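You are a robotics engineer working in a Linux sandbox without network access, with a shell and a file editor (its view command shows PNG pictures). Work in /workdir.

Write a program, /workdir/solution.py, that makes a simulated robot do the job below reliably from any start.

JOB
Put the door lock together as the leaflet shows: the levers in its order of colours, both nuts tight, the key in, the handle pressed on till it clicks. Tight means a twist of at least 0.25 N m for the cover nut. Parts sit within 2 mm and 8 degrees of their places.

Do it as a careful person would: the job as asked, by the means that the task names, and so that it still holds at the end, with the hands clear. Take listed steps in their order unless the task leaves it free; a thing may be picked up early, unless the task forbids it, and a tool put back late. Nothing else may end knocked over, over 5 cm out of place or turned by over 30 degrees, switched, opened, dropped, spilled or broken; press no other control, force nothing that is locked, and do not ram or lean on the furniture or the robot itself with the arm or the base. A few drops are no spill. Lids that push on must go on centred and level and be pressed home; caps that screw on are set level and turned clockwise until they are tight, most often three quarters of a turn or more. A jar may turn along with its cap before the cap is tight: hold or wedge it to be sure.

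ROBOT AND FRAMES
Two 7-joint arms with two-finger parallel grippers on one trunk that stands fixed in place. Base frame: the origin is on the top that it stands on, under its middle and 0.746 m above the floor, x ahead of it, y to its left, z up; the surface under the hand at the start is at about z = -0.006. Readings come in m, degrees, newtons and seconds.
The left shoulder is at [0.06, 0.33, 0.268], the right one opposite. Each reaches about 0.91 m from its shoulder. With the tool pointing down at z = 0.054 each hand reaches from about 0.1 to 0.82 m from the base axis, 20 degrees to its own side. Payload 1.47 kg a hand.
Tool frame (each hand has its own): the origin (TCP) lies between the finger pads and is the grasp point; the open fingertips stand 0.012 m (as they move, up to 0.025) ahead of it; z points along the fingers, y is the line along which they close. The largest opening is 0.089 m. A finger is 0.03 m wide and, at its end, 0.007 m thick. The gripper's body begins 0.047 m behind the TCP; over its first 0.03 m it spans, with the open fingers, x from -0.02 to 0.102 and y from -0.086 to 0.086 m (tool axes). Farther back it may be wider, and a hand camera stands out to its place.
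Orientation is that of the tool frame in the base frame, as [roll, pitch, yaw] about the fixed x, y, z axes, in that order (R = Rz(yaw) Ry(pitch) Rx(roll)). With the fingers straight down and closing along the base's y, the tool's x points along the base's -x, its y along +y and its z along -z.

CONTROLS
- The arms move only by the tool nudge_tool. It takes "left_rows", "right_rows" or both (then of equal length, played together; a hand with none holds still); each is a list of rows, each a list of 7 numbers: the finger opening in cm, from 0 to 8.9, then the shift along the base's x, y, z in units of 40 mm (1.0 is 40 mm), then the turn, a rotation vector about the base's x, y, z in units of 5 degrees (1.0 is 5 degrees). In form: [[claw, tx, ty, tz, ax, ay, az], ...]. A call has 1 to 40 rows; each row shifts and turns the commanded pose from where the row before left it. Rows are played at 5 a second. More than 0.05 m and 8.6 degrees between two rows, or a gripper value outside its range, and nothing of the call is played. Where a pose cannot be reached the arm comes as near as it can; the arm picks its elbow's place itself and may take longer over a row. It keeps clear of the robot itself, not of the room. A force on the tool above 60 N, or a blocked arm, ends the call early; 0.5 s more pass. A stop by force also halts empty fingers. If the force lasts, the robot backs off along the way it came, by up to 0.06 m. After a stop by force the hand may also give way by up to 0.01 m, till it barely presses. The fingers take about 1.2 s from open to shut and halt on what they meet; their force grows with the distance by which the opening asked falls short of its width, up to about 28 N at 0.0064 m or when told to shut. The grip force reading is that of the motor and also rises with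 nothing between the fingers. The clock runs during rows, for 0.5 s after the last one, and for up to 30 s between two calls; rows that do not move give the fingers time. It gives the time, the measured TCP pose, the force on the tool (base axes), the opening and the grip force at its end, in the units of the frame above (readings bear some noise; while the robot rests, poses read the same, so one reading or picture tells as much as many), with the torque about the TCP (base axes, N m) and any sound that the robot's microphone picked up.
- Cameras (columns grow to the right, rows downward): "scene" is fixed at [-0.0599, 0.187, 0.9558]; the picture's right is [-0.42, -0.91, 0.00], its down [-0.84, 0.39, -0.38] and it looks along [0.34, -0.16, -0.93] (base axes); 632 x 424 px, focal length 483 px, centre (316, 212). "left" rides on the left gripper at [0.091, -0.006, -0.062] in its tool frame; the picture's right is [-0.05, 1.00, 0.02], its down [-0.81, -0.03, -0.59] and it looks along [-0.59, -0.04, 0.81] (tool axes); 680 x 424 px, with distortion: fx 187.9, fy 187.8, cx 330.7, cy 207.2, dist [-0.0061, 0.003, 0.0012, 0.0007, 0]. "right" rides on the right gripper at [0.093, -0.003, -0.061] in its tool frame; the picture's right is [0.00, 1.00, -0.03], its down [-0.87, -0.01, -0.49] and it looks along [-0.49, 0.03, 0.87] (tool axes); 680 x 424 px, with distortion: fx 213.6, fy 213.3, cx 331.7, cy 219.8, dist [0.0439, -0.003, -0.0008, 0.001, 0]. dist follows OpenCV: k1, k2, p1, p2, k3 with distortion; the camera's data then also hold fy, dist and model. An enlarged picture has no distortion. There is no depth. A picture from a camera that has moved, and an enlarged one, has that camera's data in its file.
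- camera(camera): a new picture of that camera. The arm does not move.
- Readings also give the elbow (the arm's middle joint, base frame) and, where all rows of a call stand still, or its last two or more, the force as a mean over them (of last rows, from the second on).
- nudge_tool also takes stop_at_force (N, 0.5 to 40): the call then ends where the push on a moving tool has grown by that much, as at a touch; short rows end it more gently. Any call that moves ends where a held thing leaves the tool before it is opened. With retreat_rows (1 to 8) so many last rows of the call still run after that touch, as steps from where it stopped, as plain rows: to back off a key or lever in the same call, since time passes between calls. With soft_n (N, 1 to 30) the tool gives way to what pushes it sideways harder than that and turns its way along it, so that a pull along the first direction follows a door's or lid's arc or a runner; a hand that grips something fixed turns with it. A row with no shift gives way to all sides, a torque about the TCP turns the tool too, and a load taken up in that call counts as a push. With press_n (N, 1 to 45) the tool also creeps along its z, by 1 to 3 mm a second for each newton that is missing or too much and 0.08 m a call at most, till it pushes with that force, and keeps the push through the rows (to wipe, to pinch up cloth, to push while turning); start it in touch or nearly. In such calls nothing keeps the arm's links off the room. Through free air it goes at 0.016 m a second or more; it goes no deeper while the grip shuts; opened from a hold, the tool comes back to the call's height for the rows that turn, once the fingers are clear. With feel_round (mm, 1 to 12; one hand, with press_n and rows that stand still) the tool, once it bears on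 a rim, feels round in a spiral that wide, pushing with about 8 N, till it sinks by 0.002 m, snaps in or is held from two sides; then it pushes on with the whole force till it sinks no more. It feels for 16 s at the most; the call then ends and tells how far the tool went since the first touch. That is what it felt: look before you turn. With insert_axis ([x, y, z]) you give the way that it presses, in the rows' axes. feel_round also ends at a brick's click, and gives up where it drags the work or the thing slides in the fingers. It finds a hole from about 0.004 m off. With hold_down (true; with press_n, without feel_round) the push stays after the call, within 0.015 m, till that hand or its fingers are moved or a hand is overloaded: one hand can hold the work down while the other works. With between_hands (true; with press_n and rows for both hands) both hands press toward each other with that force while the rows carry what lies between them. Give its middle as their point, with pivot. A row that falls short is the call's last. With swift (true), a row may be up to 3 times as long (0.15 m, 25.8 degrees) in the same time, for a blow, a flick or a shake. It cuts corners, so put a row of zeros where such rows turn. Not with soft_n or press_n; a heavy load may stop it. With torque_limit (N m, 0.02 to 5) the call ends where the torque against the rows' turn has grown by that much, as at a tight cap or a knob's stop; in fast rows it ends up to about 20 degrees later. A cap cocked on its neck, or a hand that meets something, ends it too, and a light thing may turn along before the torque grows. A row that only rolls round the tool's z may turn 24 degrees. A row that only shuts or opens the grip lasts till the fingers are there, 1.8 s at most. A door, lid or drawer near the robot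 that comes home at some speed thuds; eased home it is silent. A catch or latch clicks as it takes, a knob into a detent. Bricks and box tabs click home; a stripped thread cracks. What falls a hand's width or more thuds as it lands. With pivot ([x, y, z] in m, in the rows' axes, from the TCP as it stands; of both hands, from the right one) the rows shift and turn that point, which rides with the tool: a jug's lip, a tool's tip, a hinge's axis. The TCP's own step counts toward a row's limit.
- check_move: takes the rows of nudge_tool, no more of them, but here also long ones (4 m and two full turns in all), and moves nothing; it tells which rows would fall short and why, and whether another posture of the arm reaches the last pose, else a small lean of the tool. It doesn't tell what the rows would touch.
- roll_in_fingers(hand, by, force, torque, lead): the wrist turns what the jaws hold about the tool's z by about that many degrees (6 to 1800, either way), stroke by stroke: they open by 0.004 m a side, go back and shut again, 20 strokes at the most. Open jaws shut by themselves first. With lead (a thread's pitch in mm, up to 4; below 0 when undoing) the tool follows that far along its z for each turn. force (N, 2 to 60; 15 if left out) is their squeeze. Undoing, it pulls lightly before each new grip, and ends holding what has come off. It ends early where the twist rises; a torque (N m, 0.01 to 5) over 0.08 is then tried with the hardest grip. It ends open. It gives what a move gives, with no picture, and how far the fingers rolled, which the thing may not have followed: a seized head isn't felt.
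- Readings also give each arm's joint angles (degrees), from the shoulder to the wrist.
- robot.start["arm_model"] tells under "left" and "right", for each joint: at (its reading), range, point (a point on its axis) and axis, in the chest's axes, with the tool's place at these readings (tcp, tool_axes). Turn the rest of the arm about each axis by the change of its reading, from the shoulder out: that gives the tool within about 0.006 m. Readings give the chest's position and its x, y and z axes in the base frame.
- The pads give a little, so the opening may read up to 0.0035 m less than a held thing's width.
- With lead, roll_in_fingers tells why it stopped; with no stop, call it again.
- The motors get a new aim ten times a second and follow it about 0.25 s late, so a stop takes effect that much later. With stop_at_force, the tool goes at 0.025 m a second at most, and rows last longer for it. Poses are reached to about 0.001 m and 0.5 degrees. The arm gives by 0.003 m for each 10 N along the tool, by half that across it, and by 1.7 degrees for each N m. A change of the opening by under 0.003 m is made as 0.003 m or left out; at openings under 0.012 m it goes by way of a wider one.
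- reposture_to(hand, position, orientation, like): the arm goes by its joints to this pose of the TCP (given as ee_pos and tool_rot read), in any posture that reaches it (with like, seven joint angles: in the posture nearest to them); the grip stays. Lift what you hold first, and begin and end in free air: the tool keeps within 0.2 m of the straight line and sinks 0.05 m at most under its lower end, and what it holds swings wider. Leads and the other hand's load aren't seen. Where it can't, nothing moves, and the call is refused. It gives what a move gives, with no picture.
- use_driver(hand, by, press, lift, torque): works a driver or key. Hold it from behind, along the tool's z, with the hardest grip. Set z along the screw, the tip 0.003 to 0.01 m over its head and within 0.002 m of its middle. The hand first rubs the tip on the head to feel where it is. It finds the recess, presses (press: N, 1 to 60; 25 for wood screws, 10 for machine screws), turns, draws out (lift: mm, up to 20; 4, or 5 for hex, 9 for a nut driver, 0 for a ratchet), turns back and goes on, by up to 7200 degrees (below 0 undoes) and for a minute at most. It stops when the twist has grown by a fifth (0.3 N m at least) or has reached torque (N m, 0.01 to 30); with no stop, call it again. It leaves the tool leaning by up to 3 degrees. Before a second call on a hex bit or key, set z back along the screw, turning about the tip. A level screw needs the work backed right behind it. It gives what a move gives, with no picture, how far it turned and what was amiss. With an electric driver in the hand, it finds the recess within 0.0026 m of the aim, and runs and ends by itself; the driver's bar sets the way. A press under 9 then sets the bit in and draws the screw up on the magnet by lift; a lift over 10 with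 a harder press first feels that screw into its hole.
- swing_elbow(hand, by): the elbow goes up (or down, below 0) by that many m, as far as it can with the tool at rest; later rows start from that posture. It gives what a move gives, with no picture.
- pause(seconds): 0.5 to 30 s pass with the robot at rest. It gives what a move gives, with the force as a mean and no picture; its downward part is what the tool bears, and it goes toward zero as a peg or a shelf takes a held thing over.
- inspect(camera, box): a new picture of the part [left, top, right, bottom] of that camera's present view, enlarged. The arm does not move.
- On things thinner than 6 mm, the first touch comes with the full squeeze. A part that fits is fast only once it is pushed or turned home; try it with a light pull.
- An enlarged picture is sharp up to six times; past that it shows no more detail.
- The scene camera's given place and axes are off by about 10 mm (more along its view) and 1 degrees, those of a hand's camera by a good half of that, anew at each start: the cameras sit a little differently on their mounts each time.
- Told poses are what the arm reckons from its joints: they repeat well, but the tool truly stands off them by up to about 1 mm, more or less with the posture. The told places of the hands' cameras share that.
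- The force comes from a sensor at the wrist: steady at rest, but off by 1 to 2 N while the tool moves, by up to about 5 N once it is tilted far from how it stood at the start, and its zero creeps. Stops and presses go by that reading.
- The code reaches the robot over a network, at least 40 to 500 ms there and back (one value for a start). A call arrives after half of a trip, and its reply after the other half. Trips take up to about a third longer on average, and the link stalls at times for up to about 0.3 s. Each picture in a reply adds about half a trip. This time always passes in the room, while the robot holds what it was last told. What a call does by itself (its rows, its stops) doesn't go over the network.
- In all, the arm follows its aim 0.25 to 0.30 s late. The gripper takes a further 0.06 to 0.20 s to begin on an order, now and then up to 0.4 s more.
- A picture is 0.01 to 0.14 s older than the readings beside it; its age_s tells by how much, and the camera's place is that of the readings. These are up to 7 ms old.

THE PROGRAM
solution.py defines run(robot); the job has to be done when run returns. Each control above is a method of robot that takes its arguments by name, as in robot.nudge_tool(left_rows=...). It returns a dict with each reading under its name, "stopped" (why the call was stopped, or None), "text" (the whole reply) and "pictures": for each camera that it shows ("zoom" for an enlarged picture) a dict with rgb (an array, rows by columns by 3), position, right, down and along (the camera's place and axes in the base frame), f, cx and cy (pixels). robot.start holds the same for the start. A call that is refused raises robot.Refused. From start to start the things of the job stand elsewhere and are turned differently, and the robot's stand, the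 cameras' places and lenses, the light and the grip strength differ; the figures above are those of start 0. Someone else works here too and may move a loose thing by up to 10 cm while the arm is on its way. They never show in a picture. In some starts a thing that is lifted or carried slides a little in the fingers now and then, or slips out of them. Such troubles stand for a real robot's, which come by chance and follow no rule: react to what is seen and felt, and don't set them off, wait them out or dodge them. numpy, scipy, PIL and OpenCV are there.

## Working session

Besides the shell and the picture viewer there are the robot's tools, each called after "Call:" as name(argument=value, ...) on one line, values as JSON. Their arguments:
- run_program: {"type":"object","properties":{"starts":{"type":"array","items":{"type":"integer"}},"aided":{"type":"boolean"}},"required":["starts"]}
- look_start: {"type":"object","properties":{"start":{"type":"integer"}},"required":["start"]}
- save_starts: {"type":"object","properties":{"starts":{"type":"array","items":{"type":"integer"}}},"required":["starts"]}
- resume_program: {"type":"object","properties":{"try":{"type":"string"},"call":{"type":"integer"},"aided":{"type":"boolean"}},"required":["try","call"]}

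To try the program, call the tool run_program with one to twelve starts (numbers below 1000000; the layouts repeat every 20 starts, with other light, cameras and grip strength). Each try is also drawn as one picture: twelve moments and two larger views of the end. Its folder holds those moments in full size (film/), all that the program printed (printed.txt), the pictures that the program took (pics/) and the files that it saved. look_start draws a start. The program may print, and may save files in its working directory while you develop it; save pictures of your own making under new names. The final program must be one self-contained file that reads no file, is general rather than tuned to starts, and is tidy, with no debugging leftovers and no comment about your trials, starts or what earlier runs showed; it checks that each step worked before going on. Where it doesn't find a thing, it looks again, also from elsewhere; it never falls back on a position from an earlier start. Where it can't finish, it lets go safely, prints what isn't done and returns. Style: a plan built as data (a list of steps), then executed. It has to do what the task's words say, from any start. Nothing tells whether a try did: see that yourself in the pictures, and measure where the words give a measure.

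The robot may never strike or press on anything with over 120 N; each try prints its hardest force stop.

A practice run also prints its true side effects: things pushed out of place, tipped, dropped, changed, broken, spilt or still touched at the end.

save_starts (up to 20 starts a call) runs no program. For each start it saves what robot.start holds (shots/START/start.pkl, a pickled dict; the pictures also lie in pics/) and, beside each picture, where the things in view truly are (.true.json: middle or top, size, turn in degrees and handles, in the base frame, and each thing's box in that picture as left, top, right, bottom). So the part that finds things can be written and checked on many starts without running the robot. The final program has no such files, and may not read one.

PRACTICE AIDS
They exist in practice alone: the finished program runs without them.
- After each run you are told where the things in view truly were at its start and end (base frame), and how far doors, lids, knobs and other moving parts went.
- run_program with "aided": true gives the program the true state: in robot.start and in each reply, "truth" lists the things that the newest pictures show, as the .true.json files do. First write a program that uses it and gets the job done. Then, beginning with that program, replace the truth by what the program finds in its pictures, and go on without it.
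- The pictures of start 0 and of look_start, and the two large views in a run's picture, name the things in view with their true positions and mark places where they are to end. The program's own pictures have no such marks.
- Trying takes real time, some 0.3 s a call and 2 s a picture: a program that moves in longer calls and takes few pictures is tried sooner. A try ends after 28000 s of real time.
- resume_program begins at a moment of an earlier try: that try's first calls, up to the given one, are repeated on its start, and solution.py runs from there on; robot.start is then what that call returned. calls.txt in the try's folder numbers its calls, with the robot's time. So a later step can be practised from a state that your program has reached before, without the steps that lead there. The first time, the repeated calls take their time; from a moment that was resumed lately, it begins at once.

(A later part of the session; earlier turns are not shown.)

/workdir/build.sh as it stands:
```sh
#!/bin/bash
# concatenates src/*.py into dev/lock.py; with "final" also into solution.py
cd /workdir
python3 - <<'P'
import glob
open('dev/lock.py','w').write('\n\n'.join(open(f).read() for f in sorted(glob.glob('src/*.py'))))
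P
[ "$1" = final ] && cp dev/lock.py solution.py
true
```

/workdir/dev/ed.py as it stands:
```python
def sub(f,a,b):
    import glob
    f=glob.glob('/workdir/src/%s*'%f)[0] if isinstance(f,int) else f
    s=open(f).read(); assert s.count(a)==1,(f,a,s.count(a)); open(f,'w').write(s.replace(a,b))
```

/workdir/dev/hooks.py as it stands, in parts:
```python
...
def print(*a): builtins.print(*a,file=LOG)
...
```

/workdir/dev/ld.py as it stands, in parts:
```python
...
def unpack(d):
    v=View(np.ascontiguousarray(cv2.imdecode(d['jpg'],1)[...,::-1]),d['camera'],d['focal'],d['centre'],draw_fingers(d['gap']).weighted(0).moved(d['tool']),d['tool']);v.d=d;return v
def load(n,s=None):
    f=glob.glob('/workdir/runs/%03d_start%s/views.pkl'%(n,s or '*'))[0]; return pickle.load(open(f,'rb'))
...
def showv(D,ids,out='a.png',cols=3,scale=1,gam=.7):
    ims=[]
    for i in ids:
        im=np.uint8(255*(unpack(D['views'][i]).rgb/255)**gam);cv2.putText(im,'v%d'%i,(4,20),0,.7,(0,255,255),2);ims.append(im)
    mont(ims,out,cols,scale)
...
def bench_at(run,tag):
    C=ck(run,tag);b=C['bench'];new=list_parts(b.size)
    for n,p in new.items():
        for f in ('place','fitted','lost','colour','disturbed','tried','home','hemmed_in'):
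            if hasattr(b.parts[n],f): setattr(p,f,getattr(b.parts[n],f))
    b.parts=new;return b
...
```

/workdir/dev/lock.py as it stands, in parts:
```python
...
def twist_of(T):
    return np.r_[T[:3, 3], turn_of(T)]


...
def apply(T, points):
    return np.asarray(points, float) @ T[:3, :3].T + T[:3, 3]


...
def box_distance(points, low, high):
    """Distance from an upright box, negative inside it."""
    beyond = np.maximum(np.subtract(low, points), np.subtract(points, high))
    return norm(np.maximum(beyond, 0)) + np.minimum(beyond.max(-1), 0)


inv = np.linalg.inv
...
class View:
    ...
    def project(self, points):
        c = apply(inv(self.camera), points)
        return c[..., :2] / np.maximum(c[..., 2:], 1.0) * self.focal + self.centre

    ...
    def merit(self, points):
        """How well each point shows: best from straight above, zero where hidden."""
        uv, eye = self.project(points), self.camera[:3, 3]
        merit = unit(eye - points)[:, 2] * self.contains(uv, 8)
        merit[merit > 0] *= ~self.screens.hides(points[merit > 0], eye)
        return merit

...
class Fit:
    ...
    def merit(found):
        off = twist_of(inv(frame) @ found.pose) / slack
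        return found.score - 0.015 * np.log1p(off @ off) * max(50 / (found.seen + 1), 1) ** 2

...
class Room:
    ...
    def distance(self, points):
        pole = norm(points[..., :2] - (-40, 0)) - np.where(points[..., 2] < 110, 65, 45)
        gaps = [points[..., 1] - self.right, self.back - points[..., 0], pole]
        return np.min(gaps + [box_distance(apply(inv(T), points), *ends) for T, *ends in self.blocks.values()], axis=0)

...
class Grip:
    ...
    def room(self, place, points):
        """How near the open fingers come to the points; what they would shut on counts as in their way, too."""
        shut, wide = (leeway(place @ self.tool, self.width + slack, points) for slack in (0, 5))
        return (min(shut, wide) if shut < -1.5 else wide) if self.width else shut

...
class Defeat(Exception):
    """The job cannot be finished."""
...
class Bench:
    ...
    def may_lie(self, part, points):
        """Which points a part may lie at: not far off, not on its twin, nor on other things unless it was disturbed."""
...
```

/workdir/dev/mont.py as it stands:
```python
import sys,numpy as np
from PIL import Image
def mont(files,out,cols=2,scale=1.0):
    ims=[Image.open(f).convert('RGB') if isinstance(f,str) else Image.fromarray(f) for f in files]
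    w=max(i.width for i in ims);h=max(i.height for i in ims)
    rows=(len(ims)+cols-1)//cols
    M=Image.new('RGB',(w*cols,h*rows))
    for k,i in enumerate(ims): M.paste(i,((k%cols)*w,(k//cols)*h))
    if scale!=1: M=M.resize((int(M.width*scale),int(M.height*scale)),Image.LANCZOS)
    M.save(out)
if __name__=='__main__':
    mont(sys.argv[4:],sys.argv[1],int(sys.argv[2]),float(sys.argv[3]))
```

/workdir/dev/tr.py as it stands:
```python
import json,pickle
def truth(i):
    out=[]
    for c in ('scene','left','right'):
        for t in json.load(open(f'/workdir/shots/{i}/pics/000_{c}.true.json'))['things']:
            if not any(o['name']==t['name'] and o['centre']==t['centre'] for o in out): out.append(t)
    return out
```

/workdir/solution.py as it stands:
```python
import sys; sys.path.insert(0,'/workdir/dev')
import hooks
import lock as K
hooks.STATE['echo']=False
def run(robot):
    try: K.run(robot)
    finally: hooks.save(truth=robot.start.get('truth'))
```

```bash
cd /workdir && grep -v "^      fit" runs/068_start149/log.txt | cut -c1-200 | head -80; cat dev/ld.py; cat src/45_search.py
```

```text
   #3 t3 r repos [ 331.7 -248.2  351.4] g88.8 F [-1.8  1.6  2.2] [  38.    2.  -13.   99.  -10.  127. -111.] cl27  
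   #4 t5 r repos [ 364.  -207.2  450.9] g88.8 F [-1.   0.8  0.9] [   6.  -16.   25.   96.  -15.  111. -132.] cl22  
   #5 t7 r repos [ 219.2 -331.8  578.8] g88.8 F [-0.5  0.3  0.3] [ -36.  -34.   19.   80.   -1.  135. -148.] cl83  
   #6 t11 r repos [ 219.8 -331.3  577.8] g88.8 F [-0.4  0.3  0.5] [-39. -35.  20.  80.  -0. 135.   1.] cl74  
   #7 t13 l repos [331.2 207.8 301.6] g88.8 F [ 0.9  1.5 -0.4] [ -19.  -23.  -24.  129.   21.   92. -132.] cl130  
   #14 t22 l repos [328.4  53.5 297.8] g88.8 F [ 0.1 -1.3  1.2] [-46. -32.  14. 144. -30.  54.  71.] cl130  
   #19 t25 l repos [ 328.7 -157.6  298.8] g88.8 F [ 0.1 -1.3  1.2] [-30.  -3. -25. 119. -38.  42.  60.] cl130  
   #24 t36 l repos [234.2  19.7 200.4] g88.8 F [ 0.2  0.  -0.1] [ -60.  -20.   -1.  142.   -0.   58. -121.] cl130  
   #25 t37 l nudge [234.2  19.5 200.5] g88.8 F [0.1 0.  0. ]  
   #27 t38 l nudge [234.4  19.6 160.2] g88.8 F [ 0.1 -0.1  0. ]  
   #29 t40 l nudge [234.6  20.2 120.6] g88.8 F [-0.1 -0.1  0. ]  
   #31 t42 l nudge [235.   19.5  80.1] g88.8 F [-0.2  0.   0.2]  
   #33 t44 l nudge [234.7  19.9 126.2] g88.8 F [ 0.1 -0.1  0. ]  
   #34 t50 l repos [414.6  51.4 332.6] g88.8 F [ 0.  -0.6  0.5] [-40. -21.   3. 127.  -2.  54. 120.] cl124  
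   cand stand 0.63(392,-278,2 y-105 t0) 0.43(403,-281,2 y74 t0) 0.36(296,190,1 y-7 t0) 0.35(389,-289,0 y-105 t0) 0.31(400,-291,1 y74 t0) 5s
   cand cover 0.84(208,-155,16 y73 t0) 0.46(208,-155,16 y-106 t0) 0.45(412,414,16 y15 t0) 0.45(430,421,1 y-164 t0) 0.44(404,436,0 y105 t0) 7s
   cand latch bolt 0.73(478,-2,1 y98 t0) 0.31(332,461,0 y105 t0) 0.31(179,-6,0 y-94 t0) 0.31(292,235,1 y-6 t0) 0.30(395,366,0 y-165 t0) 3s
   cand dead bolt 0.77(353,62,1 y126 t0) 0.31(355,381,0 y-74 t0) 0.30(409,463,1 y-165 t0) 0.28(374,30,1 y-52 t0) 0.27(436,383,1 y15 t0) 2s
   cand first lever 0.92(314,170,15 y79 t0) 0.91(251,177,15 y64 t0) 0.89(379,206,15 y-91 t0) 0.82(200,189,15 y98 t0) 0.61(315,169,1 y80 t0) 3s
   cand second lever 0.91(251,177,15 y64 t0) 0.89(379,206,15 y-91 t0) 0.82(200,189,15 y98 t0) 0.61(381,205,1 y-91 t0) 0.58(250,176,1 y65 t0) 3s
   cand third lever 0.91(251,177,15 y64 t0) 0.82(200,189,15 y98 t0) 0.58(250,176,1 y65 t0) 0.58(196,188,1 y99 t0) 0.34(466,484,1 y-75 t0) 3s
   cand fourth lever 0.91(251,177,15 y64 t0) 0.58(250,176,1 y65 t0) 0.34(466,484,1 y-75 t0) 0.33(477,440,1 y105 t0) 0.32(472,432,16 y110 t0) 2s
   cand rose 0.60(453,230,1 y0 t0) 0.25(463,458,1 y0 t0) 0.25(460,469,0 y0 t0) 0.23(475,450,1 y0 t0) 0.22(351,194,1 y0 t0) 1s
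   cand follower 0.65(221,281,0 y-78 t0) 0.48(221,281,0 y98 t0) 0.41(221,281,0 y173 t0) 0.38(454,460,1 y-73 t0) 0.38(221,281,0 y13 t0) 1s
   cand first nut 0.79(479,139,1 y0 t0) 0.33(473,143,1 y0 t0) 0.29(400,299,1 y0 t0) 0.25(459,455,1 y0 t0) 0.21(464,432,0 y0 t0) 0s
   cand second nut 0.29(400,299,1 y0 t0) 0.25(459,455,1 y0 t0) 0.25(459,464,1 y0 t0) 0.21(464,432,0 y0 t0) 0.21(229,206,0 y0 t0) 0s
   cand spacer 0.78(399,299,1 y0 t0) 0.36(214,282,1 y0 t0) 0.28(367,482,1 y0 t0) 0.28(483,440,0 y0 t0) 0.27(457,433,1 y0 t0) 0s
   #41 t92 l repos [ 385.  -253.4  199.3] g88.8 F [ 0.4 -1.3  1.3] [-54.  21.  -8. 110.  -3.  13.   4.] cl124  
   cand stand 0.62(392,-278,2 y-105 t0) 0.43(390,-285,2 y-105 t0) 0.41(393,-273,2 y-105 t0) 0.39(388,-277,1 y-105 t0) 0.39(403,-281,2 y74 t0) 3s
   SEEK second nut 28
   #46 t100 l repos [455.2 -67.2 199.4] g88.8 F [-0.2 -0.9  1.1] [-18.  21. -17. 101. -33.  65. 103.] cl95  
   cand second nut 0.18(396,3,1 y0 t0) 0.18(279,-50,1 y0 t0) 0.16(275,-111,1 y0 t0) 0.16(501,-226,1 y0 t0) 0.14(292,-33,1 y0 t0) 1s
   #51 t104 l repos [223.2 -95.2 199.3] g88.8 F [0.3 0.4 0. ] [-49.  16.  -7. 104. -25.  85. 132.] cl91  
   cand second nut 0.48(277,60,25 y0 t0) 0.45(281,55,33 y0 t0) 0.43(70,-22,6 y-17 t60) 0.42(272,65,17 y0 t0) 0.40(75,-32,22 y-23 t60) 20s
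   #56 t127 l repos [370.6  77.8 134.6] g88.8 F [-0.1 -0.4  0.6] [ -2.  13. -24. 121. -23.  73. 136.] cl124  
   #58 t132 l repos [297.3 350.6 594.2] g88.8 F [-0.3  0.3  0.6] [  7. -20.  -1.  70.  -0. 130.   1.] cl124  
   #59 t133 r repos [ 299.  -282.9  527.9] g88.8 F [-0.4  0.4  0.6] [-22. -25.  21.  85.   4. 126. -32.] cl97  
   #60 t136 r repos [283.2 102.2 131.3] g88.8 F [-1.1  0.5  0.9] [  29.   28.   25.  101.   17.   76. -128.] cl124  
   #64 t141 r repos [283.7 -16.1 140.8] g88.8 F [-0.9  0.6  1.1] [  19.   11.   24.  121.   20.   76. -140.] cl121  
   cand second nut 0.46(268,79,25 y0 t0) 0.44(266,80,17 y0 t0) 0.40(271,78,32 y0 t0) 0.38(268,79,51 y0 t179) 0.38(266,79,43 y0 t179) 2s
   cand second nut 0.29(290,45,20 y138 t90) 0.29(266,53,38 y170 t60) 0.29(282,44,6 y-3 t60) 0.29(281,50,22 y2 t59) 0.29(287,52,36 y0 t89) 2s
   cand second nut 0.53(253,73,17 y0 t0) 0.49(254,75,9 y0 t0) 0.47(252,70,24 y0 t0) 0.46(251,66,32 y0 t0) 0.40(254,75,1 y0 t0) 2s
   EXAMINED second nut at [277.  60.  35.] -> 0.28 [264.2  80.7  25.4] up [-0. -0.  1.] low 15.0 v40 14s
   #66 t153 r repos [303.2 -40.6 141.2] g88.8 F [-1.   0.4  0.5] [  16.   11.   22.  121.   18.   77. -143.] cl112  
   #68 t156 r repos [206.5  16.6 140.7] g88.8 F [-1.3  0.2  0.7] [  23.    6.   29.  128.   26.   71. -136.] cl124  
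   #70 t160 r repos [ 220.8 -331.6  578.4] g88.8 F [-0.8  0.1  0.2] [-38. -34.  20.  80.  -0. 135.   1.] cl124  
   #71 t164 l repos [199.4 -76.  133.8] g88.8 F [-0.2  0.5  0.3] [-50.  16.  -7. 115. -26.  74. 136.] cl103  
   cand second nut 0.37(200,-14,12 y-33 t90) 0.36(209,-16,36 y-74 t90) 0.36(198,-14,20 y-167 t90) 0.34(211,-13,44 y-51 t90) 0.33(199,-33,12 y63 t90) 1s
   cand second nut 0.37(203,-14,44 y175 t90) 0.36(206,-21,28 y175 t90) 0.33(185,-24,30 y-154 t60) 0.33(187,-27,22 y-148 t59) 0.32(202,-15,20 y22 t89) 2s
   cand second nut 0.41(204,-31,36 y176 t90) 0.39(204,-29,28 y176 t90) 0.39(205,-28,20 y177 t90) 0.38(205,-26,12 y176 t90) 0.38(202,-32,44 y177 t90) 2s
   EXAMINED second nut at [199. -21.  12.] -> 0.35 [197.7 -25.5  11.3] up [ 1. -0. -0.] low -0.9 v43 9s
   #73 t174 l repos [161.2 -19.1 134.9] g88.8 F [0.  0.7 0.1] [-77.   4.  20. 130. -30.  72. 140.] cl100  
   #75 t178 l repos [297.2 350.8 594.4] g88.8 F [0. 0. 0.] [  4. -20.   1.  70.   0. 130.  -0.] cl124  
   #76 t181 r repos [ 272.4 -255.2  511.4] g88.8 F [-0.5 -0.2  0.3] [-15. -30.  21.  92.   5. 126. -33.] cl94  
   #77 t184 r repos [ 73.6  38.4 140.7] g88.8 F [-1.5  0.8  1.2] [  45.    8.   30.  126.   21.   74. -140.] cl15  
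   #79 t185 r repos [ 72.8  37.5 140.7] g88.8 F [-1.4  0.7  1.2] [  44.    8.   30.  126.   21.   74. -144.] cl16  
   #80 t187 r repos [ 81.8  -3.6 214.7] g88.8 F [-1.4  0.8  1.1] [  63.   -6.    9.  126.   20.   87. -142.] cl17  
   #81 t189 r repos [ 74.3 -73.  140.9] g88.8 F [-1.4  0.9  1.5] [  83.  -13.  -15.  147.   20.   74. -144.] cl48  
   cand second nut 0.40(62,-13,38 y-1 t60) 0.33(58,-17,30 y-4 t59) 0.31(62,-18,14 y-17 t59) 0.30(57,-18,22 y-5 t59) 0.30(48,-17,32 y0 t0) 2s
   cand second nut 0.35(73,-25,36 y-63 t89) 0.35(68,-4,38 y120 t59) 0.34(73,-18,28 y107 t90) 0.34(68,-4,44 y-66 t90) 0.34(80,-23,30 y-61 t60) 2s
   cand second nut 0.49(54,-21,36 y-159 t90) 0.46(39,-13,28 y-14 t90) 0.37(36,-20,36 y-24 t90) 0.37(37,-22,44 y-60 t90) 0.37(39,-14,20 y-41 t90) 1s
   EXAMINED second nut at [ 62. -20.  11.] -> 0.17 [ 44.6 -21.4  38.3] up [ 1.  0. -0.] low 26.1 v46 9s
   #83 t201 r repos [ 220.4 -331.2  578.7] g88.8 F [-0.9  0.2  0.5] [-38. -34.  19.  80.  -0. 135.   2.] cl124  
   #84 t206 l repos [287.6 -95.3 134.1] g88.8 F [0.1 0.4 0.1] [-28.  30. -27.  98. -13.  80. 131.] cl124  
   #86 t208 l repos [189.9 -38.  134.6] g88.8 F [0.2 0.5 0.3] [-29.  11. -27. 124. -24.  72. 136.] cl124  
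   #88 t210 l repos [ 190.6 -151.   133.8] g88.8 F [ 0.1  0.5 -0.2] [-49.  27. -15. 100. -24.  75. 127.] cl30  
   #90 t234 l repos [355.9   2.5 134.4] g88.8 F [-0.1 -0.3  0.7] [-29.  16.  -4. 116. -30.  72. 132.] cl124  
   #92 t237 l repos [257.1  58.3 134.2] g88.8 F [ 0.2 -0.3  0.5] [-20.  -4. -16. 140. -34.  68. 136.] cl124  
   #94 t238 l repos [257.3 -54.6 133.8] g88.8 F [ 0.1 -0.4  0.8] [-26.  10. -22. 126. -35.  62. 124.] cl124  
from lock import *
import pickle,glob,time
from mont import mont
np.set_printoptions(precision=2,suppress=True,linewidth=170)
def unpack(d):
    v=View(np.ascontiguousarray(cv2.imdecode(d['jpg'],1)[...,::-1]),d['camera'],d['focal'],d['centre'],draw_fingers(d['gap']).weighted(0).moved(d['tool']),d['tool']);v.d=d;return v
def load(n,s=None):
    f=glob.glob('/workdir/runs/%03d_start%s/views.pkl'%(n,s or '*'))[0]; return pickle.load(open(f,'rb'))
def draw(shape,T,v,k=1,gam=1,im=None):
    if im is None: im=cv2.resize((255*(v.rgb/255.)**gam).astype(np.uint8),None,fx=k,fy=k,interpolation=cv2.INTER_CUBIC)
    P=Probes(*probe(shape,T,v,1))
    if len(P.points):
        b=P.nearest(np.zeros(len(P.points)),1.6*(.1+.5*P.pixel))[1]
        for u,x in zip(v.project(apply(T,P.points)),b): cv2.circle(im,tuple(np.rint(((u+.5)*k-.5)*8).astype(int)),6,(0,255,0) if x>.5 else (255,0,0),-1,cv2.LINE_AA,3)
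    return im
from tr import truth
def survey(s):
    f=sorted(glob.glob('/workdir/runs/00[679]_start%d/views.pkl'%s))[-1];D=pickle.load(open(f,'rb'))
    V=[unpack(d) for d in D['views']];T=truth(s%20)
    for d in D['views']:
        for t in d['truth'] or []:
            if not any(o['name']==t['name'] for o in T): T.append(t)
    TT={}
    for d in D['views'][::-1]+[D]:
        for t in d['truth'] or []:
            n=t['name']
            if n in TT and n=='cover nut' and norm(np.subtract(TT[n]['centre'],t['centre']))>.01: n+=' 2'
            TT.setdefault(n,t)
    return V,TT
def rectv(v,F,xr,yr,k=3,gam=.7):
    xs=np.arange(xr[0],xr[1],1/k);ys=np.arange(yr[1],yr[0],-1/k)
    P=np.stack([*np.meshgrid(xs,ys),np.zeros((len(ys),len(xs)))],-1)
    return np.uint8(255*(cv2.remap(v.rgb,v.project(apply(F,P)).astype(np.float32),None,cv2.INTER_CUBIC)/255)**gam)
def tpose(t,z=None): return pose(t['centre'][0]*1000,t['centre'][1]*1000,t['foot_top_z'][0]*1000 if z is None else z,t['yaw'])
def show(D,ids,out='a.png',cols=3,scale=1,gam=.7,plain=False):
    ims=[]
    for i in ids:
        F=D['fits'][i];v=unpack(D['views'][F['views'][-1]])
        im=draw(Shape() if plain else Shape(F['shape'].edges.astype(float),F['shape'].solids).scaled(F['fit'].size),F['fit'].pose,v,1,gam)
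        cv2.putText(im,'%d %s %.2f'%(i,F['name'],F['fit'].score),(4,20),0,.7,(0,255,255),2);ims.append(im)
    mont(ims,out,cols,scale)
def showv(D,ids,out='a.png',cols=3,scale=1,gam=.7):
    ims=[]
    for i in ids:
        im=np.uint8(255*(unpack(D['views'][i]).rgb/255)**gam);cv2.putText(im,'v%d'%i,(4,20),0,.7,(0,255,255),2);ims.append(im)
    mont(ims,out,cols,scale)
def ck(run,tag): return pickle.loads(pickle.load(open(glob.glob('/workdir/runs/%s*/ck.pkl'%run)[0],'rb'))[tag])
def showm(L,out='a.png',cols=3,scale=.75,gam=.7):
    """L: (run,start,view) -> best fit in that view"""
    ims=[];cache={}
    for r,s,n in L:
        if (r,s) not in cache: cache.clear();cache[r,s]=load(r,s)
        D=cache[r,s];v=unpack(D['views'][n]);Fs=[F for F in D['fits'] if F['views'][-1]==n]
        F=max(Fs,key=lambda F:F['fit'].score) if Fs else None
        im=draw(Shape(F['shape'].edges.astype(float),F['shape'].solids).scaled(F['fit'].size),F['fit'].pose,v,1,gam) if F else np.uint8(255*(v.rgb/255)**gam)
        cv2.putText(im,'%d:%d %s'%(s,n,'%s %.2f'%(F['name'],F['fit'].score) if F else ''),(4,20),0,.7,(0,255,255),2);ims.append(im)
    mont(ims,out,cols,scale)
def bench_at(run,tag):
    C=ck(run,tag);b=C['bench'];new=list_parts(b.size)
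    for n,p in new.items():
        for f in ('place','fitted','lost','colour','disturbed','tried','home','hemmed_in'):
            if hasattr(b.parts[n],f): setattr(p,f,getattr(b.parts[n],f))
    b.parts=new;return b
def fmt(P,R,n=6): return ' '.join('%.2f(%d,%d,%d t%d)'%(f.score,*apply(f.pose,P.shape.middle),tilt_of(f.pose)) for f in R[:n])
# ---------------------------------------------------------------- searching pictures for a shape

class Chart:
    """Pictures redrawn as seen from straight above, at any height, to search for things that lie level."""
    DIRECTIONS = 12

    def __init__(self, views, low, high, cell=1.25):
        self.views, self.low, self.cell, self.pitch = views, np.array(low[:2], float), cell, 2.4 * cell
        self.cells = ((np.array(high[:2]) - self.low) / self.cell).astype(int)
        self.layers = {}

    def picture(self, z):
        """The plane at height z, two pixels a cell, each from the view that sees it best, and that view's number."""
        size, step = tuple(2 * self.cells), self.cell / 2
        x, y = (np.linspace(a, a + n * self.cell, n // 4) for a, n in zip(self.low, self.cells))
        points = np.stack([*np.meshgrid(x, y), np.full((len(y), len(x)), z)], -1).reshape(-1, 3)
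        merit = np.array([view.merit(points) for view in self.views])
        source = np.where(merit.max(0) > 0, merit.argmax(0), 255).astype(np.uint8).reshape(len(y), -1)
        source = cv2.resize(source, size, interpolation=cv2.INTER_NEAREST)
        plane = np.array([[step, 0, self.low[0] - step / 2], [0, step, self.low[1] - step / 2], [0, 0, z], [0, 0, 1]])
        tone = np.zeros((*source.shape, 3), np.float32)
        for k, view in enumerate(self.views):
            lens = np.array([[view.focal, 0, view.centre[0], 0], [0, view.focal, view.centre[1], 0], [0, 0, 1, 0]])
            blur = max(0.5 * step * view.focal / abs(view.camera[2, 3] - z), 0.1)
            warped = cv2.warpPerspective(cv2.GaussianBlur(view.tone, (0, 0), blur), lens @ inv(view.camera) @ plane,
                                         size, flags=cv2.INTER_LINEAR | cv2.WARP_INVERSE_MAP,
                                         borderMode=cv2.BORDER_REPLICATE)
            cv2.copyTo(warped, np.uint8(source == k), tone)
        return tone, source

    def layer(self, level):
        """For each direction, how surely an edge that runs that way lies at each cell."""
        if level not in self.layers:
            tone, source = self.picture(level * self.pitch)
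            gx, gy = (cv2.Sobel(tone, -1, k, 1 - k, scale=1 / 8) for k in (1, 0))
            c, s = (cv2.blur(v @ np.ones(3, np.float32), (3, 3)) for v in (gy * gy - gx * gx, -2 * gx * gy))
            power = np.hypot(c, s) + 1e-12
            strength = power / (power + 0.016 ** 2 + 0.15 * cv2.dilate(power, np.ones((5, 5))))
            strength[cv2.morphologyEx(source, cv2.MORPH_GRADIENT, np.ones((5, 5))) > 0] = 0
            maps = []
            for a in np.arange(self.DIRECTIONS, dtype=np.float32) * np.float32(2 * np.pi / self.DIRECTIONS):
                aligned = np.clip(2.5 * (c * np.cos(a) + s * np.sin(a)) / power - 1.4, 0, 1)
                fine = cv2.dilate(np.uint8(255 * strength * aligned), np.ones((3, 3)))
                maps.append(cv2.resize(fine, tuple(self.cells), interpolation=cv2.INTER_AREA))
            self.layers[level] = np.uint8(np.clip(maps - 0.5 * np.mean(maps, axis=0, dtype=np.float32), 0, 255))
        return self.layers[level]

    def search(self, shape, z, yaws, count, allowed=None):
        """The likeliest poses of a shape at height z, within a range of yaws, whose middle is at an allowed place."""
        span = yaws[1] - yaws[0]
        p, t, w = shape.outline(np.array([0.0, 0.0, 1e5]))
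        pick = np.searchsorted(np.cumsum(w), (np.arange(90) + 0.5) * w.sum() / 90)
        middle = np.r_[(p.min(0) + p.max(0))[:2] / 2, 0]
        p, t = p[pick] - middle, t[pick]
        reach = int(norm(p[:, :2]).max() / self.cell) + 2
        levels = np.rint((p[:, 2] + z) / self.pitch).astype(int)
        layers = {k: np.pad(self.layer(k), ((0, 0), (reach, reach), (reach, reach))) for k in set(levels)}
        nx, ny = self.cells
        best, best_yaw = np.zeros((ny, nx), np.uint16), np.zeros((ny, nx), np.float32)
        for yaw in np.linspace(*yaws, int(np.radians(span) * reach / 1.6) + 1, endpoint=False):
            shifts = np.rint(apply(pose(yaw=yaw), p)[:, :2] / self.cell).astype(int) + reach
            ways = np.rint((np.degrees(np.arctan2(t[:, 1], t[:, 0])) + yaw) * self.DIRECTIONS / 180).astype(int)
            score = np.zeros_like(best)
            for (i, j), level, way in zip(shifts, levels, ways % self.DIRECTIONS):
                score += layers[level][way, j:j + ny, i:i + nx]
            best_yaw[score > best] = yaw
            np.maximum(best, score, out=best)
        if allowed:
            spots = self.low + self.cell * np.mgrid[:nx:4, :ny:4].T
            best *= cv2.resize(np.uint8(allowed(np.insert(spots, 2, z, axis=-1))), (nx, ny))
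        found = []
        for _ in range(count):
            j, i = np.unravel_index(best.argmax(), best.shape)
            spot = pose(*(self.low + self.cell * np.array([i, j])), z, best_yaw[j, i])
            found += [spot @ pose(yaw=flip) @ pose(*-middle) for flip in (0, 180) if flip < span or not flip]
            cv2.circle(best, (int(i), int(j)), 7, 0, -1)
        return found

    def candidates(self, shape, z, yaws=(0, 360), count=6, allowed=None, height_slack=0.7, stretch=1e-6):
        """Searches for a shape, and rates each find by the pictures from the two places that see it best."""
        stations = [list(group) for _, group in itertools.groupby(self.views, lambda view: view.station)]
        slack, found = (2, 2, height_slack, 0.1, 0.1, 4), []
        for guess in self.search(shape, z, yaws, count, allowed):
            points = apply(guess, shape.sample(30))
            merit = np.array([np.max([view.merit(points) for view in views], axis=0).mean() for views in stations])
            best = np.argsort(-merit)[:2]
            fits = [fit(shape, guess, stations[k], slack, 2.4 * self.cell, stretch) for k in best]
            found.append(replace(fits[0], score=np.average([f.score for f in fits], weights=merit[best] ** 3 + 1e-9)))
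        return ranked(found)


def tumbled_fits(shape, attitudes, views, point, reach, judge):
    """Searches each picture round a point for a shape in many attitudes; all together tell its height."""
    def in_sight(fits):
        most = max(found.seen for found in fits)
        return ranked(judge(found) for found in fits if found.seen >= 0.45 * most)

    fits, slack = [], (3, 3, 4, 8, 8, 4)
    for view in views:
        chart = Chart([view], point - reach, point + reach, max(0.9, shape.extent.max() / 70))
        guesses = (guess @ attitude for attitude in attitudes for lying in [shape.moved(attitude)]
                   for guess in chart.search(lying, point[2] - lying.middle[2], (0, 360), 2)[::2])
        for glimpse in ranked(match(shape, guess, [view], (2, 2, 1, 8, 8, 5), sure=0) for guess in guesses)[:25]:
            ray = unit(view.camera[:3, 3] - apply(glimpse.pose, shape.middle))
            fits += [match(shape, pose(*ray * up) @ glimpse.pose, views, slack, sure=0) for up in (-9, 0, 9, 18)]
    return in_sight([match(shape, found.pose, views, slack, (0, 0, 0, 10, 10, 0)) for found in in_sight(fits)[:12]])
```

```bash
cd /workdir/dev && export OMP_NUM_THREADS=1 && cat > t80.py <<'P'
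from ld import *
D=load(68,149); b=bench_at('068_start149','seek 28')
p=b.parts['second nut']
sheet,lo,hi=b.room.blocks['leaflet']; print(twist_of(sheet),lo,hi,b.room.back)
for pt in [(537,158,1),(530,158,1),(520,158,1)]:
    P=np.array([pt],float); print(pt,b.may_lie(p,P),b.room.distance(P),box_distance(apply(inv(sheet),P),lo,hi),apply(inv(sheet),P))
V=[unpack(d) for d in D['views'][:24]]
for i,v in enumerate(V):
    m=v.merit(np.array([[537.,158,5]]))
    if m[0]>0: print(i,m,v.project(np.array([[537.,158,5]])),v.rgb.shape)
ids=[i for i,v in enumerate(V) if v.merit(np.array([[537.,158,5]]))[0]>0]
showv(D,ids[:4],cols=2,scale=.9)
P
python3 t80.py
```

```text
[525.85 -93.1    1.07  44.62 -49.41 -85.5 ] [-196.5     0.   -265.54] [196.5  285.01   0.  ] 688.9113160816499
(537, 158, 1) [ True] [55.89] [55.89] [[-251.05   -4.94   11.05]]
(530, 158, 1) [ True] [57.18] [57.18] [[-250.41   -8.45   17.07]]
(520, 158, 1) [ True] [60.4] [60.4] [[-249.49  -13.47   25.67]]
1 [0.87] [[306.28  44.71]] (423, 680, 3)
19 [0.83] [[349.54 156.71]] (423, 680, 3)
```

View /workdir/dev/a.png

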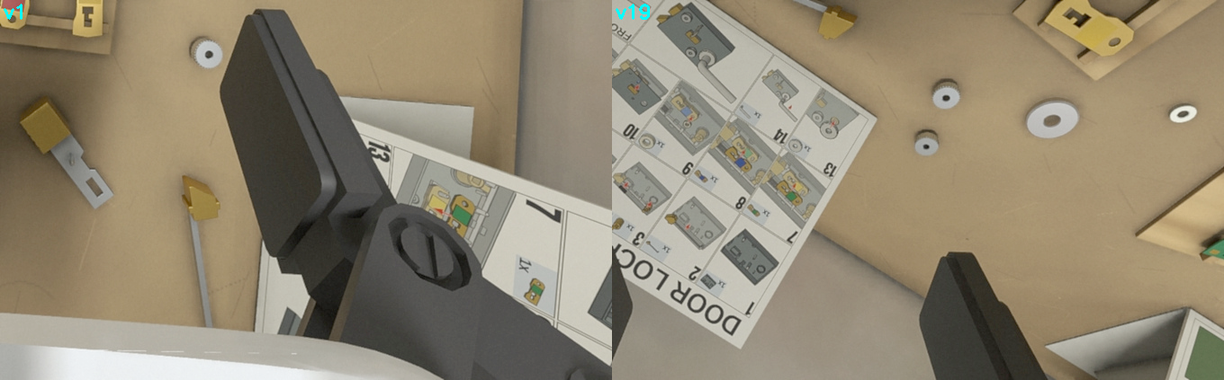

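```bash
cd /workdir/dev && export OMP_NUM_THREADS=1 && python3 - <<'P'
from ed import sub
sub(65,"""            part.disturbed = True
        if part.place is None or not part.grips:
            raise Defeat(f"the {part.name} is nowhere to be found")
        part.place = None
""","""            part.disturbed |= last is not None
        if part.place is None and part.disturbed or not part.grips:
            raise Defeat(f"the {part.name} is nowhere to be found")
        part.place, part.disturbed = None, True
""")
P
cd ..; ./build.sh; awk '/== set_in spindle/,/EXAMINED spindle/' runs/068_start150/log.txt | cut -c1-200 | head -70
```

```text
== set_in spindle call 858 cpu 202
   choose left [ 0.  0. 44.  0.  0.  0.] lean 0 w 7.9 cost 0  room 18.3 at [ 349. -231.   -3.    0.    0. -110.] v224 0s
   #859 t1306 l repos [ 349.5 -231.2  167.3] g10.0 F [-0.3  1.1  0.5] [-63.  35.   0.  79.  -0.  66.  48.] cl111  
      fit198 v224 stand: 0.69 seen 463 [ 0.59 -1.78  0.29  0.   -0.01  0.05] 0.1s 
      fit199 v225 spindle: 0.71 seen 43 [-0.06  0.07 -0.   -0.18 -0.09  0.15] 1.1s 
   #862 t1308 l nudge [ 349.4 -231.   167.2] g18.9 F [-0.4  1.3  0.5]  
   #863 t1312 l nudge [ 347.7 -230.6   94.8] g18.9 F [0.1 1.1 0.3] {'stop_at_force': 6} 
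      fit200 v226 stand: 0.65 seen 406 [-0.27  0.12  0.23  0.01 -0.01 -0.04] 0.1s 
      fit201 v227 spindle: 0.73 seen 47 [-0.01 -0.19  0.01  0.21 -0.04  0.2 ] 0.0s 
   #866 t1313 l pause [ 347.8 -230.7   95.1] g18.9 F [-0.1  0.8  0.6] {'seconds': 0.6} 
   #867 t1314 l nudge [ 347.9 -230.5   82.9] g18.9 F [-0.1  0.8  0.4] {'stop_at_force': 5} 
   #868 t1316 l nudge [ 347.4 -230.2   66.3] g18.9 F [-0.2  0.9  0.3] {'stop_at_force': 5} 
   #869 t1318 l nudge [ 347.5 -230.3   66.2] g8.1 F [0.1 0.8 0. ]  
   #870 t1319 l nudge [ 347.2 -230.7   68.8] g8.1 F [-0.3  1.2 -0.4]  
   #871 t1321 l nudge [ 347.4 -230.1  113.6] g8.1 F [ 0.1  1.  -0.3]  
   #872 t1322 l pause [ 347.7 -230.4  113.6] g8.1 F [ 0.   1.1 -0.1] {'seconds': 0.6} 
   #873 t1324 l nudge [ 347.4 -230.2  162.9] g8.1 F [-0.4  0.7 -0.3]  
      fit202 v? spindle: 0.74 seen 83 [ 2.56  0.08 -0.16 -0.14 -1.88  0.1 ] 0.0s 
   #875 t1325 l nudge [ 347.5 -230.5  177.9] g8.1 F [-0.3  1.2 -0.2]  
      fit203 v? spindle: 0.77 seen 157 [ 2.51  0.07 -0.21 -0.14 -1.97  0.19] 0.1s CONFIRM
   #877 t1326 l nudge [ 347.6 -230.5  163.7] g8.1 F [0.3 1.1 0. ]  
      held [ 2.    0.11 -1.   -0.14 -1.97  0.19] to seat [194.66 158.26  96.92   0.31  -1.84  16.85]
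   #878 t1328 l repos [275.9   6.5 167.2] g8.1 F [ 0.3  1.4 -0.4] [-58. -11.   2. 139.   0.  52.  56.] cl131  
      fit204 v? spindle: 0.70 seen 82 [ 0.02 -0.02 -0.03 -0.11 -0.04  0.03] 1.1s 
      held [ 2.01  0.12 -1.03 -0.25 -2.01  0.22] to seat [  3.68  -0.52 100.58  -0.34  -2.03   0.42]
      fit205 v231 case: 0.69 seen 266 [ 0.91 -0.65  0.24  0.   -0.02 -0.15] 0.1s 
      fit206 v232 follower: 0.91 seen 120 [-0.33 -0.36  0.01  0.01 -0.01 -0.15] 0.0s 
   #882 t1330 l nudge [275.2   6.6 107.1] g8.1 F [0.3 0.7 0.3]  
      fit207 v? spindle: 0.79 seen 78 [-0.07 -0.01 -0.04  0.02 -0.04  0.04] 0.0s 
      held [ 1.94  0.1  -1.08 -0.23 -2.05  0.26] to seat [ 0.34 -0.4  40.98  0.04 -0.06  0.08]
      fit208 v234 case: 0.67 seen 455 [-0.49 -0.01  0.22 -0.01 -0.05  0.12] 0.1s 
      fit209 v235 follower: 0.91 seen 97 [-0.09 -0.09  0.    0.01 -0.02  0.03] 0.0s 
   #886 t1332 l nudge [275.3   7.3  96.3] g8.1 F [-0.2  1.   2.9]  
   #887 t1333 l pause [275.2   7.   96.2] g8.1 F [0.  1.4 2.7] {'seconds': 0.6} 
   #888 t1334 l nudge [275.4   6.8  96.2] g8.1 F [0.5 1.1 0.9] {'stop_at_force': 4.0} stopped in row 3 (left hand) TOUCH
      fit210 v? spindle: 0.74 seen 83 [-0.59 -0.21  0.04 -0.44  0.64 -0.04] 0.0s 
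      held [ 1.51  0.   -1.05 -0.67 -1.41  0.21] to seat [-0.16 -0.26 30.25 -0.4   0.6  -0.06]
   #890 t1351 l nudge [274.    4.9  94.5] g8.1 F [0.4 0.5 5.9] {'press_n': 5, 'insert_axis': [0, 0, -1], 'feel_round': 3} the left tool went since the first touch: [-0.0017, -0.0014, -0.0019]
      fit211 v? spindle: 0.75 seen 77 [ 0.21  0.08  0.    0.07 -0.46  0.11] 0.0s 
      held [ 1.6   0.07 -1.05 -0.61 -1.87  0.33] to seat [ 2.43 -0.46 28.36  0.11  0.06 -0.11]
   #892 t1353 l nudge [273.5   5.9 106.2] g8.1 F [ 0.   1.1 -0.1]  
   #893 t1355 l nudge [273.3   5.9 151.2] g8.1 F [ 0.3  1.2 -0.5]  
   #894 t1356 l pause [273.3   5.9 151. ] g8.1 F [ 0.   1.3 -0.3] {'seconds': 0.6} 
   #895 t1360 l nudge [273.4   5.8 106.2] g8.1 F [-0.1  0.9  0.2] {'stop_at_force': 5} 
   #896 t1360 l nudge [273.4   5.7 106.3] g12.7 F [-0.2  0.8  0.1]  
   #897 t1362 l nudge [272.9   6.5 116.4] g12.7 F [-0.4  1.   0.2]  
PRINT Setback: the spindle is caught.
   SEEK spindle 238
   #898 t1364 l repos [316.   40.9 190. ] g12.7 F [0.1 1.  0.2] [-24.  -4. -10. 130. -28.  71. 124.] cl131  
   #899 t1366 l nudge [315.9  40.9 190. ] g88.8 F [0.  1.  0.4]  
   cand spindle 0.83(273,2,-2 y26 t89) 0.83(254,-42,-2 y-70 t89) 0.82(252,-45,5 y63 t90) 0.80(276,10,-2 y-69 t90) 0.79(274,4,5 y-31 t90) 6s
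   #904 t1374 l repos [373.6  19.3 125.2] g88.8 F [ 0.2  1.1 -0.1] [-30.  12.  -2. 121. -28.  64. 128.] cl129  
   #906 t1375 l repos [287.6  49.7 125.1] g88.8 F [-0.2  0.7  0.6] [-33.   5.  -7. 129. -19.  70. 145.] cl131  
   #908 t1378 l repos [287.3 -62.4 124.2] g88.8 F [0.2 1.1 0.2] [-33.  19. -18. 112. -18.  70. 132.] cl131  
   cand spindle 0.68(274,7,21 y3 t89) 0.67(252,-45,21 y9 t90) 0.65(271,6,13 y155 t89) 0.61(249,-46,13 y155 t90) 0.60(278,8,29 y164 t90) 1s
   cand spindle 0.68(276,7,21 y-19 t89) 0.67(254,-46,21 y19 t90) 0.67(277,3,13 y-29 t90) 0.64(257,-49,5 y30 t90) 0.63(255,-49,13 y-28 t89) 1s
   cand spindle 0.84(279,14,-2 y155 t89) 0.82(257,-39,-2 y155 t90) 0.81(277,12,13 y-31 t90) 0.81(255,-41,13 y-44 t89) 0.81(254,-43,21 y157 t89) 1s
      fit212 v244 spindle: 0.66 seen 254 [ 3.17 -0.91 -0.83  0.24 -0.02 -1.39] 0.1s CONFIRM
      fit213 v244 spindle: 0.65 seen 258 [3.14 0.9  0.75 0.26 0.22 1.35] 0.2s CONFIRM
      fit214 v244 spindle: 0.41 seen 244 [-1.56  0.44  0.4   0.16  0.36  1.41] 0.1s CONFIRM
      fit215 v244 spindle: 0.46 seen 223 [-1.53 -0.41  2.68  0.13 -0.39 -2.35] 0.1s CONFIRM
      fit216 v244 spindle: 0.66 seen 254 [ 3.16  0.89 -0.74 -0.05 -0.02 -1.39] 0.1s CONFIRM
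      fit217 v244 spindle: 0.65 seen 258 [ 3.03 -0.87  0.67 -0.12 -0.19  1.62] 0.1s CONFIRM
      fit218 v244 spindle: 0.34 seen 256 [ 1.96  3.04 -0.91 -0.17  0.23 -0.14] 0.1s CONFIRM
      fit219 v244 spindle: 0.32 seen 258 [ 0.6  -0.18 -0.38  0.04 -0.02  0.45] 0.2s CONFIRM
      fit220 v244 spindle: 0.44 seen 254 [-2.94 -0.13 -0.44 -0.06  1.04  1.07] 0.1s CONFIRM
      fit221 v244 spindle: 0.43 seen 254 [-2.99  0.13  0.47 -0.06 -1.01 -1.1 ] 0.1s CONFIRM
      fit222 v244 spindle: 0.37 seen 254 [ 1.21  0.05  1.56  0.01  0.23 -0.17] 0.2s CONFIRM
      fit223 v244 spindle: 0.36 seen 254 [ 1.84 -0.06  2.68 -0.04  0.01  0.07] 0.2s CONFIRM
      fit224 v244 spindle: 0.66 seen 255 [-0.09 -0.01 -0.01 -0.09  0.44 -1.03] 1.1s CONFIRM
```

View /workdir/runs/068_start164/film.png

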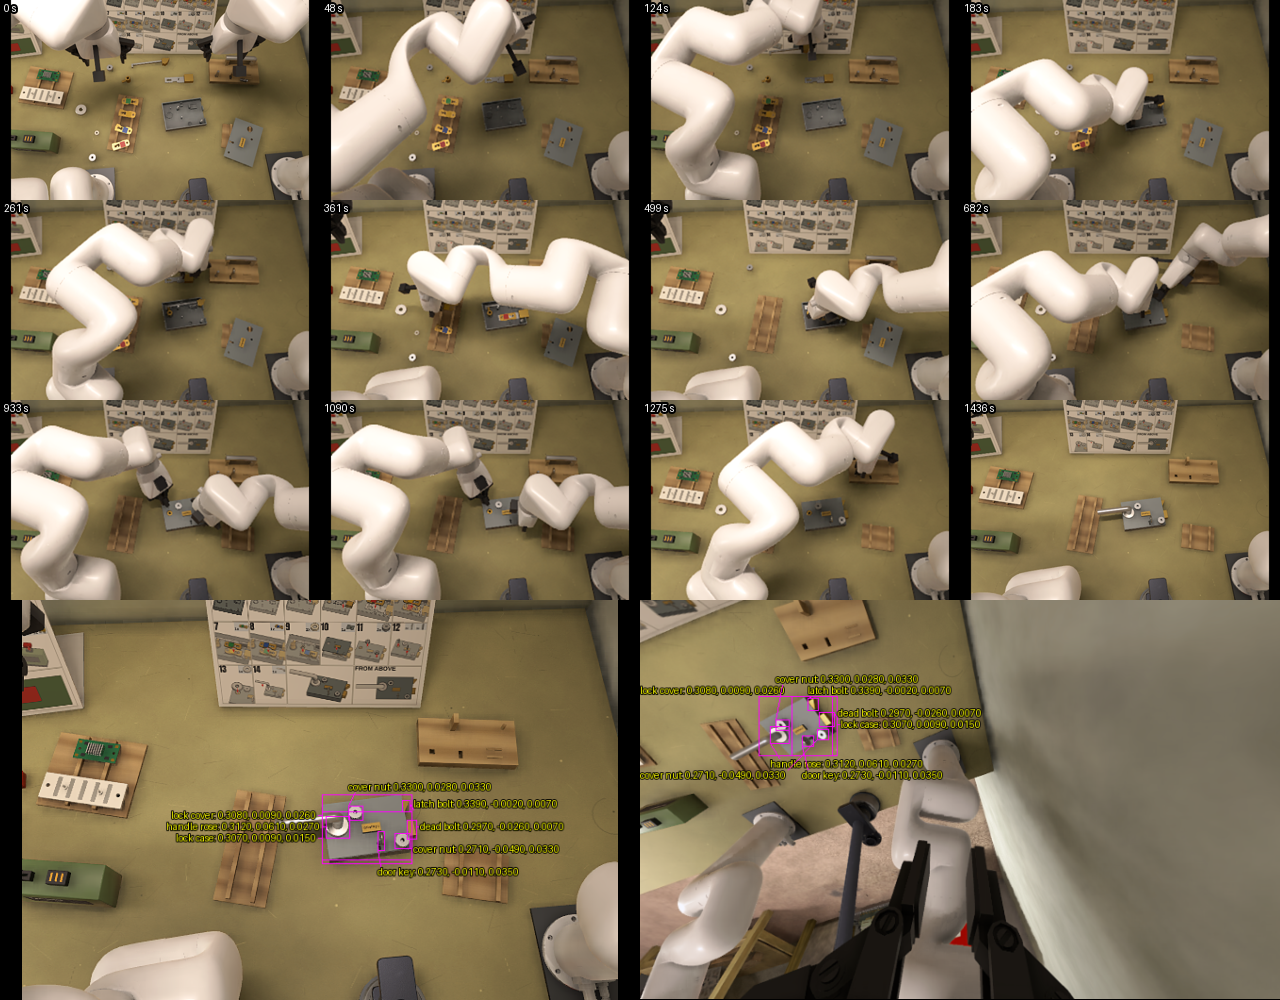

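```bash
cd /workdir && awk '/MEETING/,/== set_in rose/' runs/068_start150/log.txt | cut -c1-200 | tail -24; grep -n "^FLOOR\|^RIM\|LID" src/35_drawings.py | head -5; cd dev; export OMP_NUM_THREADS=1; python3 - <<'P'
from ld import *
D=load(68,150)
showv(D,[228,230,233,235,236,237],cols=3,scale=.7)
P
```

```text
   #935 t1434 r nudge [327.7 -18.  209.1] g8.1 F [-1.3 -1.  -0.7]  
   #936 t1435 l nudge [318.3  42.3 181.1] g17.9 F [ 0.1  0.8 -0.2]  
   #937 t1437 l nudge [330.4  92.9 228.7] g17.9 F [ 0.3  0.8 -0.2]  
   #938 t1442 l repos [296.6 350.2 594.2] g17.9 F [0.  1.1 0.1] [  7. -20.  -1.  70.  -1. 130.   1.] cl131  
   #939 t1444 r repos [275.3   6.2 166.5] g8.1 F [ 0.  -0.5  0.5] [ 60.  -9.  -2. 137.  -1.  52.  80.] cl116  
      fit230 v? spindle: 0.85 seen 82 [ 0.92 -0.01  0.12  0.16 -0.24  0.13] 0.0s 
      held [-0.84  0.02 -0.    0.2   0.09 -0.05] to seat [  0.4    0.33 101.21  -0.06   0.06   0.06]
      fit231 v253 case: 0.55 seen 561 [-0.52  1.81  0.6  -0.   -0.04 -0.23] 0.1s 
      fit232 v254 follower: 0.88 seen 95 [-0.53 -0.11  0.    0.03 -0.01 -0.18] 0.0s 
   #943 t1445 r nudge [278.3   6.  106.1] g8.1 F [ 0.2 -0.7  0.4]  
      fit233 v? spindle: 0.82 seen 82 [-0.    0.    0.02  0.12 -0.01  0.06] 0.0s 
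      held [-0.84  0.05  0.02  0.09  0.1   0.01] to seat [ 0.14  0.79 40.    0.39 -0.06 -0.26]
      fit234 v256 case: 0.50 seen 425 [ 0.41 -1.   -0.   -0.02 -0.04 -0.14] 0.1s 
      fit235 v257 follower: 0.85 seen 82 [-0.16  0.08  0.01  0.    0.01  0.05] 0.0s 
   #947 t1447 r nudge [277.5   5.6  93.3] g8.1 F [ 0.5 -0.4  0.4]  
   #948 t1448 r pause [277.6   5.7  93.5] g8.1 F [ 0.1 -0.4  0.3] {'seconds': 0.6} 
   #949 t1455 r nudge [277.5   6.   64.6] g8.1 F [ 0.4 -0.5  0.7] {'stop_at_force': 4.0} stopped in row 31 (right hand) TOUCH
   DEPTH [-0.42 -0.47 -0.44 -0.03  0.22 -0.21]
   #950 t1456 r nudge [277.4   6.   64.5] g12.7 F [ 0.3 -0.5  0.2]  
   #951 t1458 r nudge [277.2   5.8 118.6] g12.7 F [ 0.3 -0.6  0.2]  
      fit236 v258 case: 0.54 seen 576 [-0.3   0.6   0.27  0.   -0.08 -0.35] 0.1s 
      fit237 v259 spindle: 0.80 seen 40 [-0.48 -0.06 -0.01 -0.17 -0.9   1.11] 0.0s 
   FITTED spindle [-0.02 -0.14 -0.01 -0.23 -0.7   1.25]
== set_in rose call 953 cpu 240
3:FLOOR, RIM, LID = 2.73, 24.57, 27.5
109:    return (prism(rectangle(-72.5, 72.5, -50.3, 50.3), 0, LID - RIM, holes)
110:            + box(-8.63, 24.0, -13.38, 1.75, LID - RIM, 12.1, 0.6))
```

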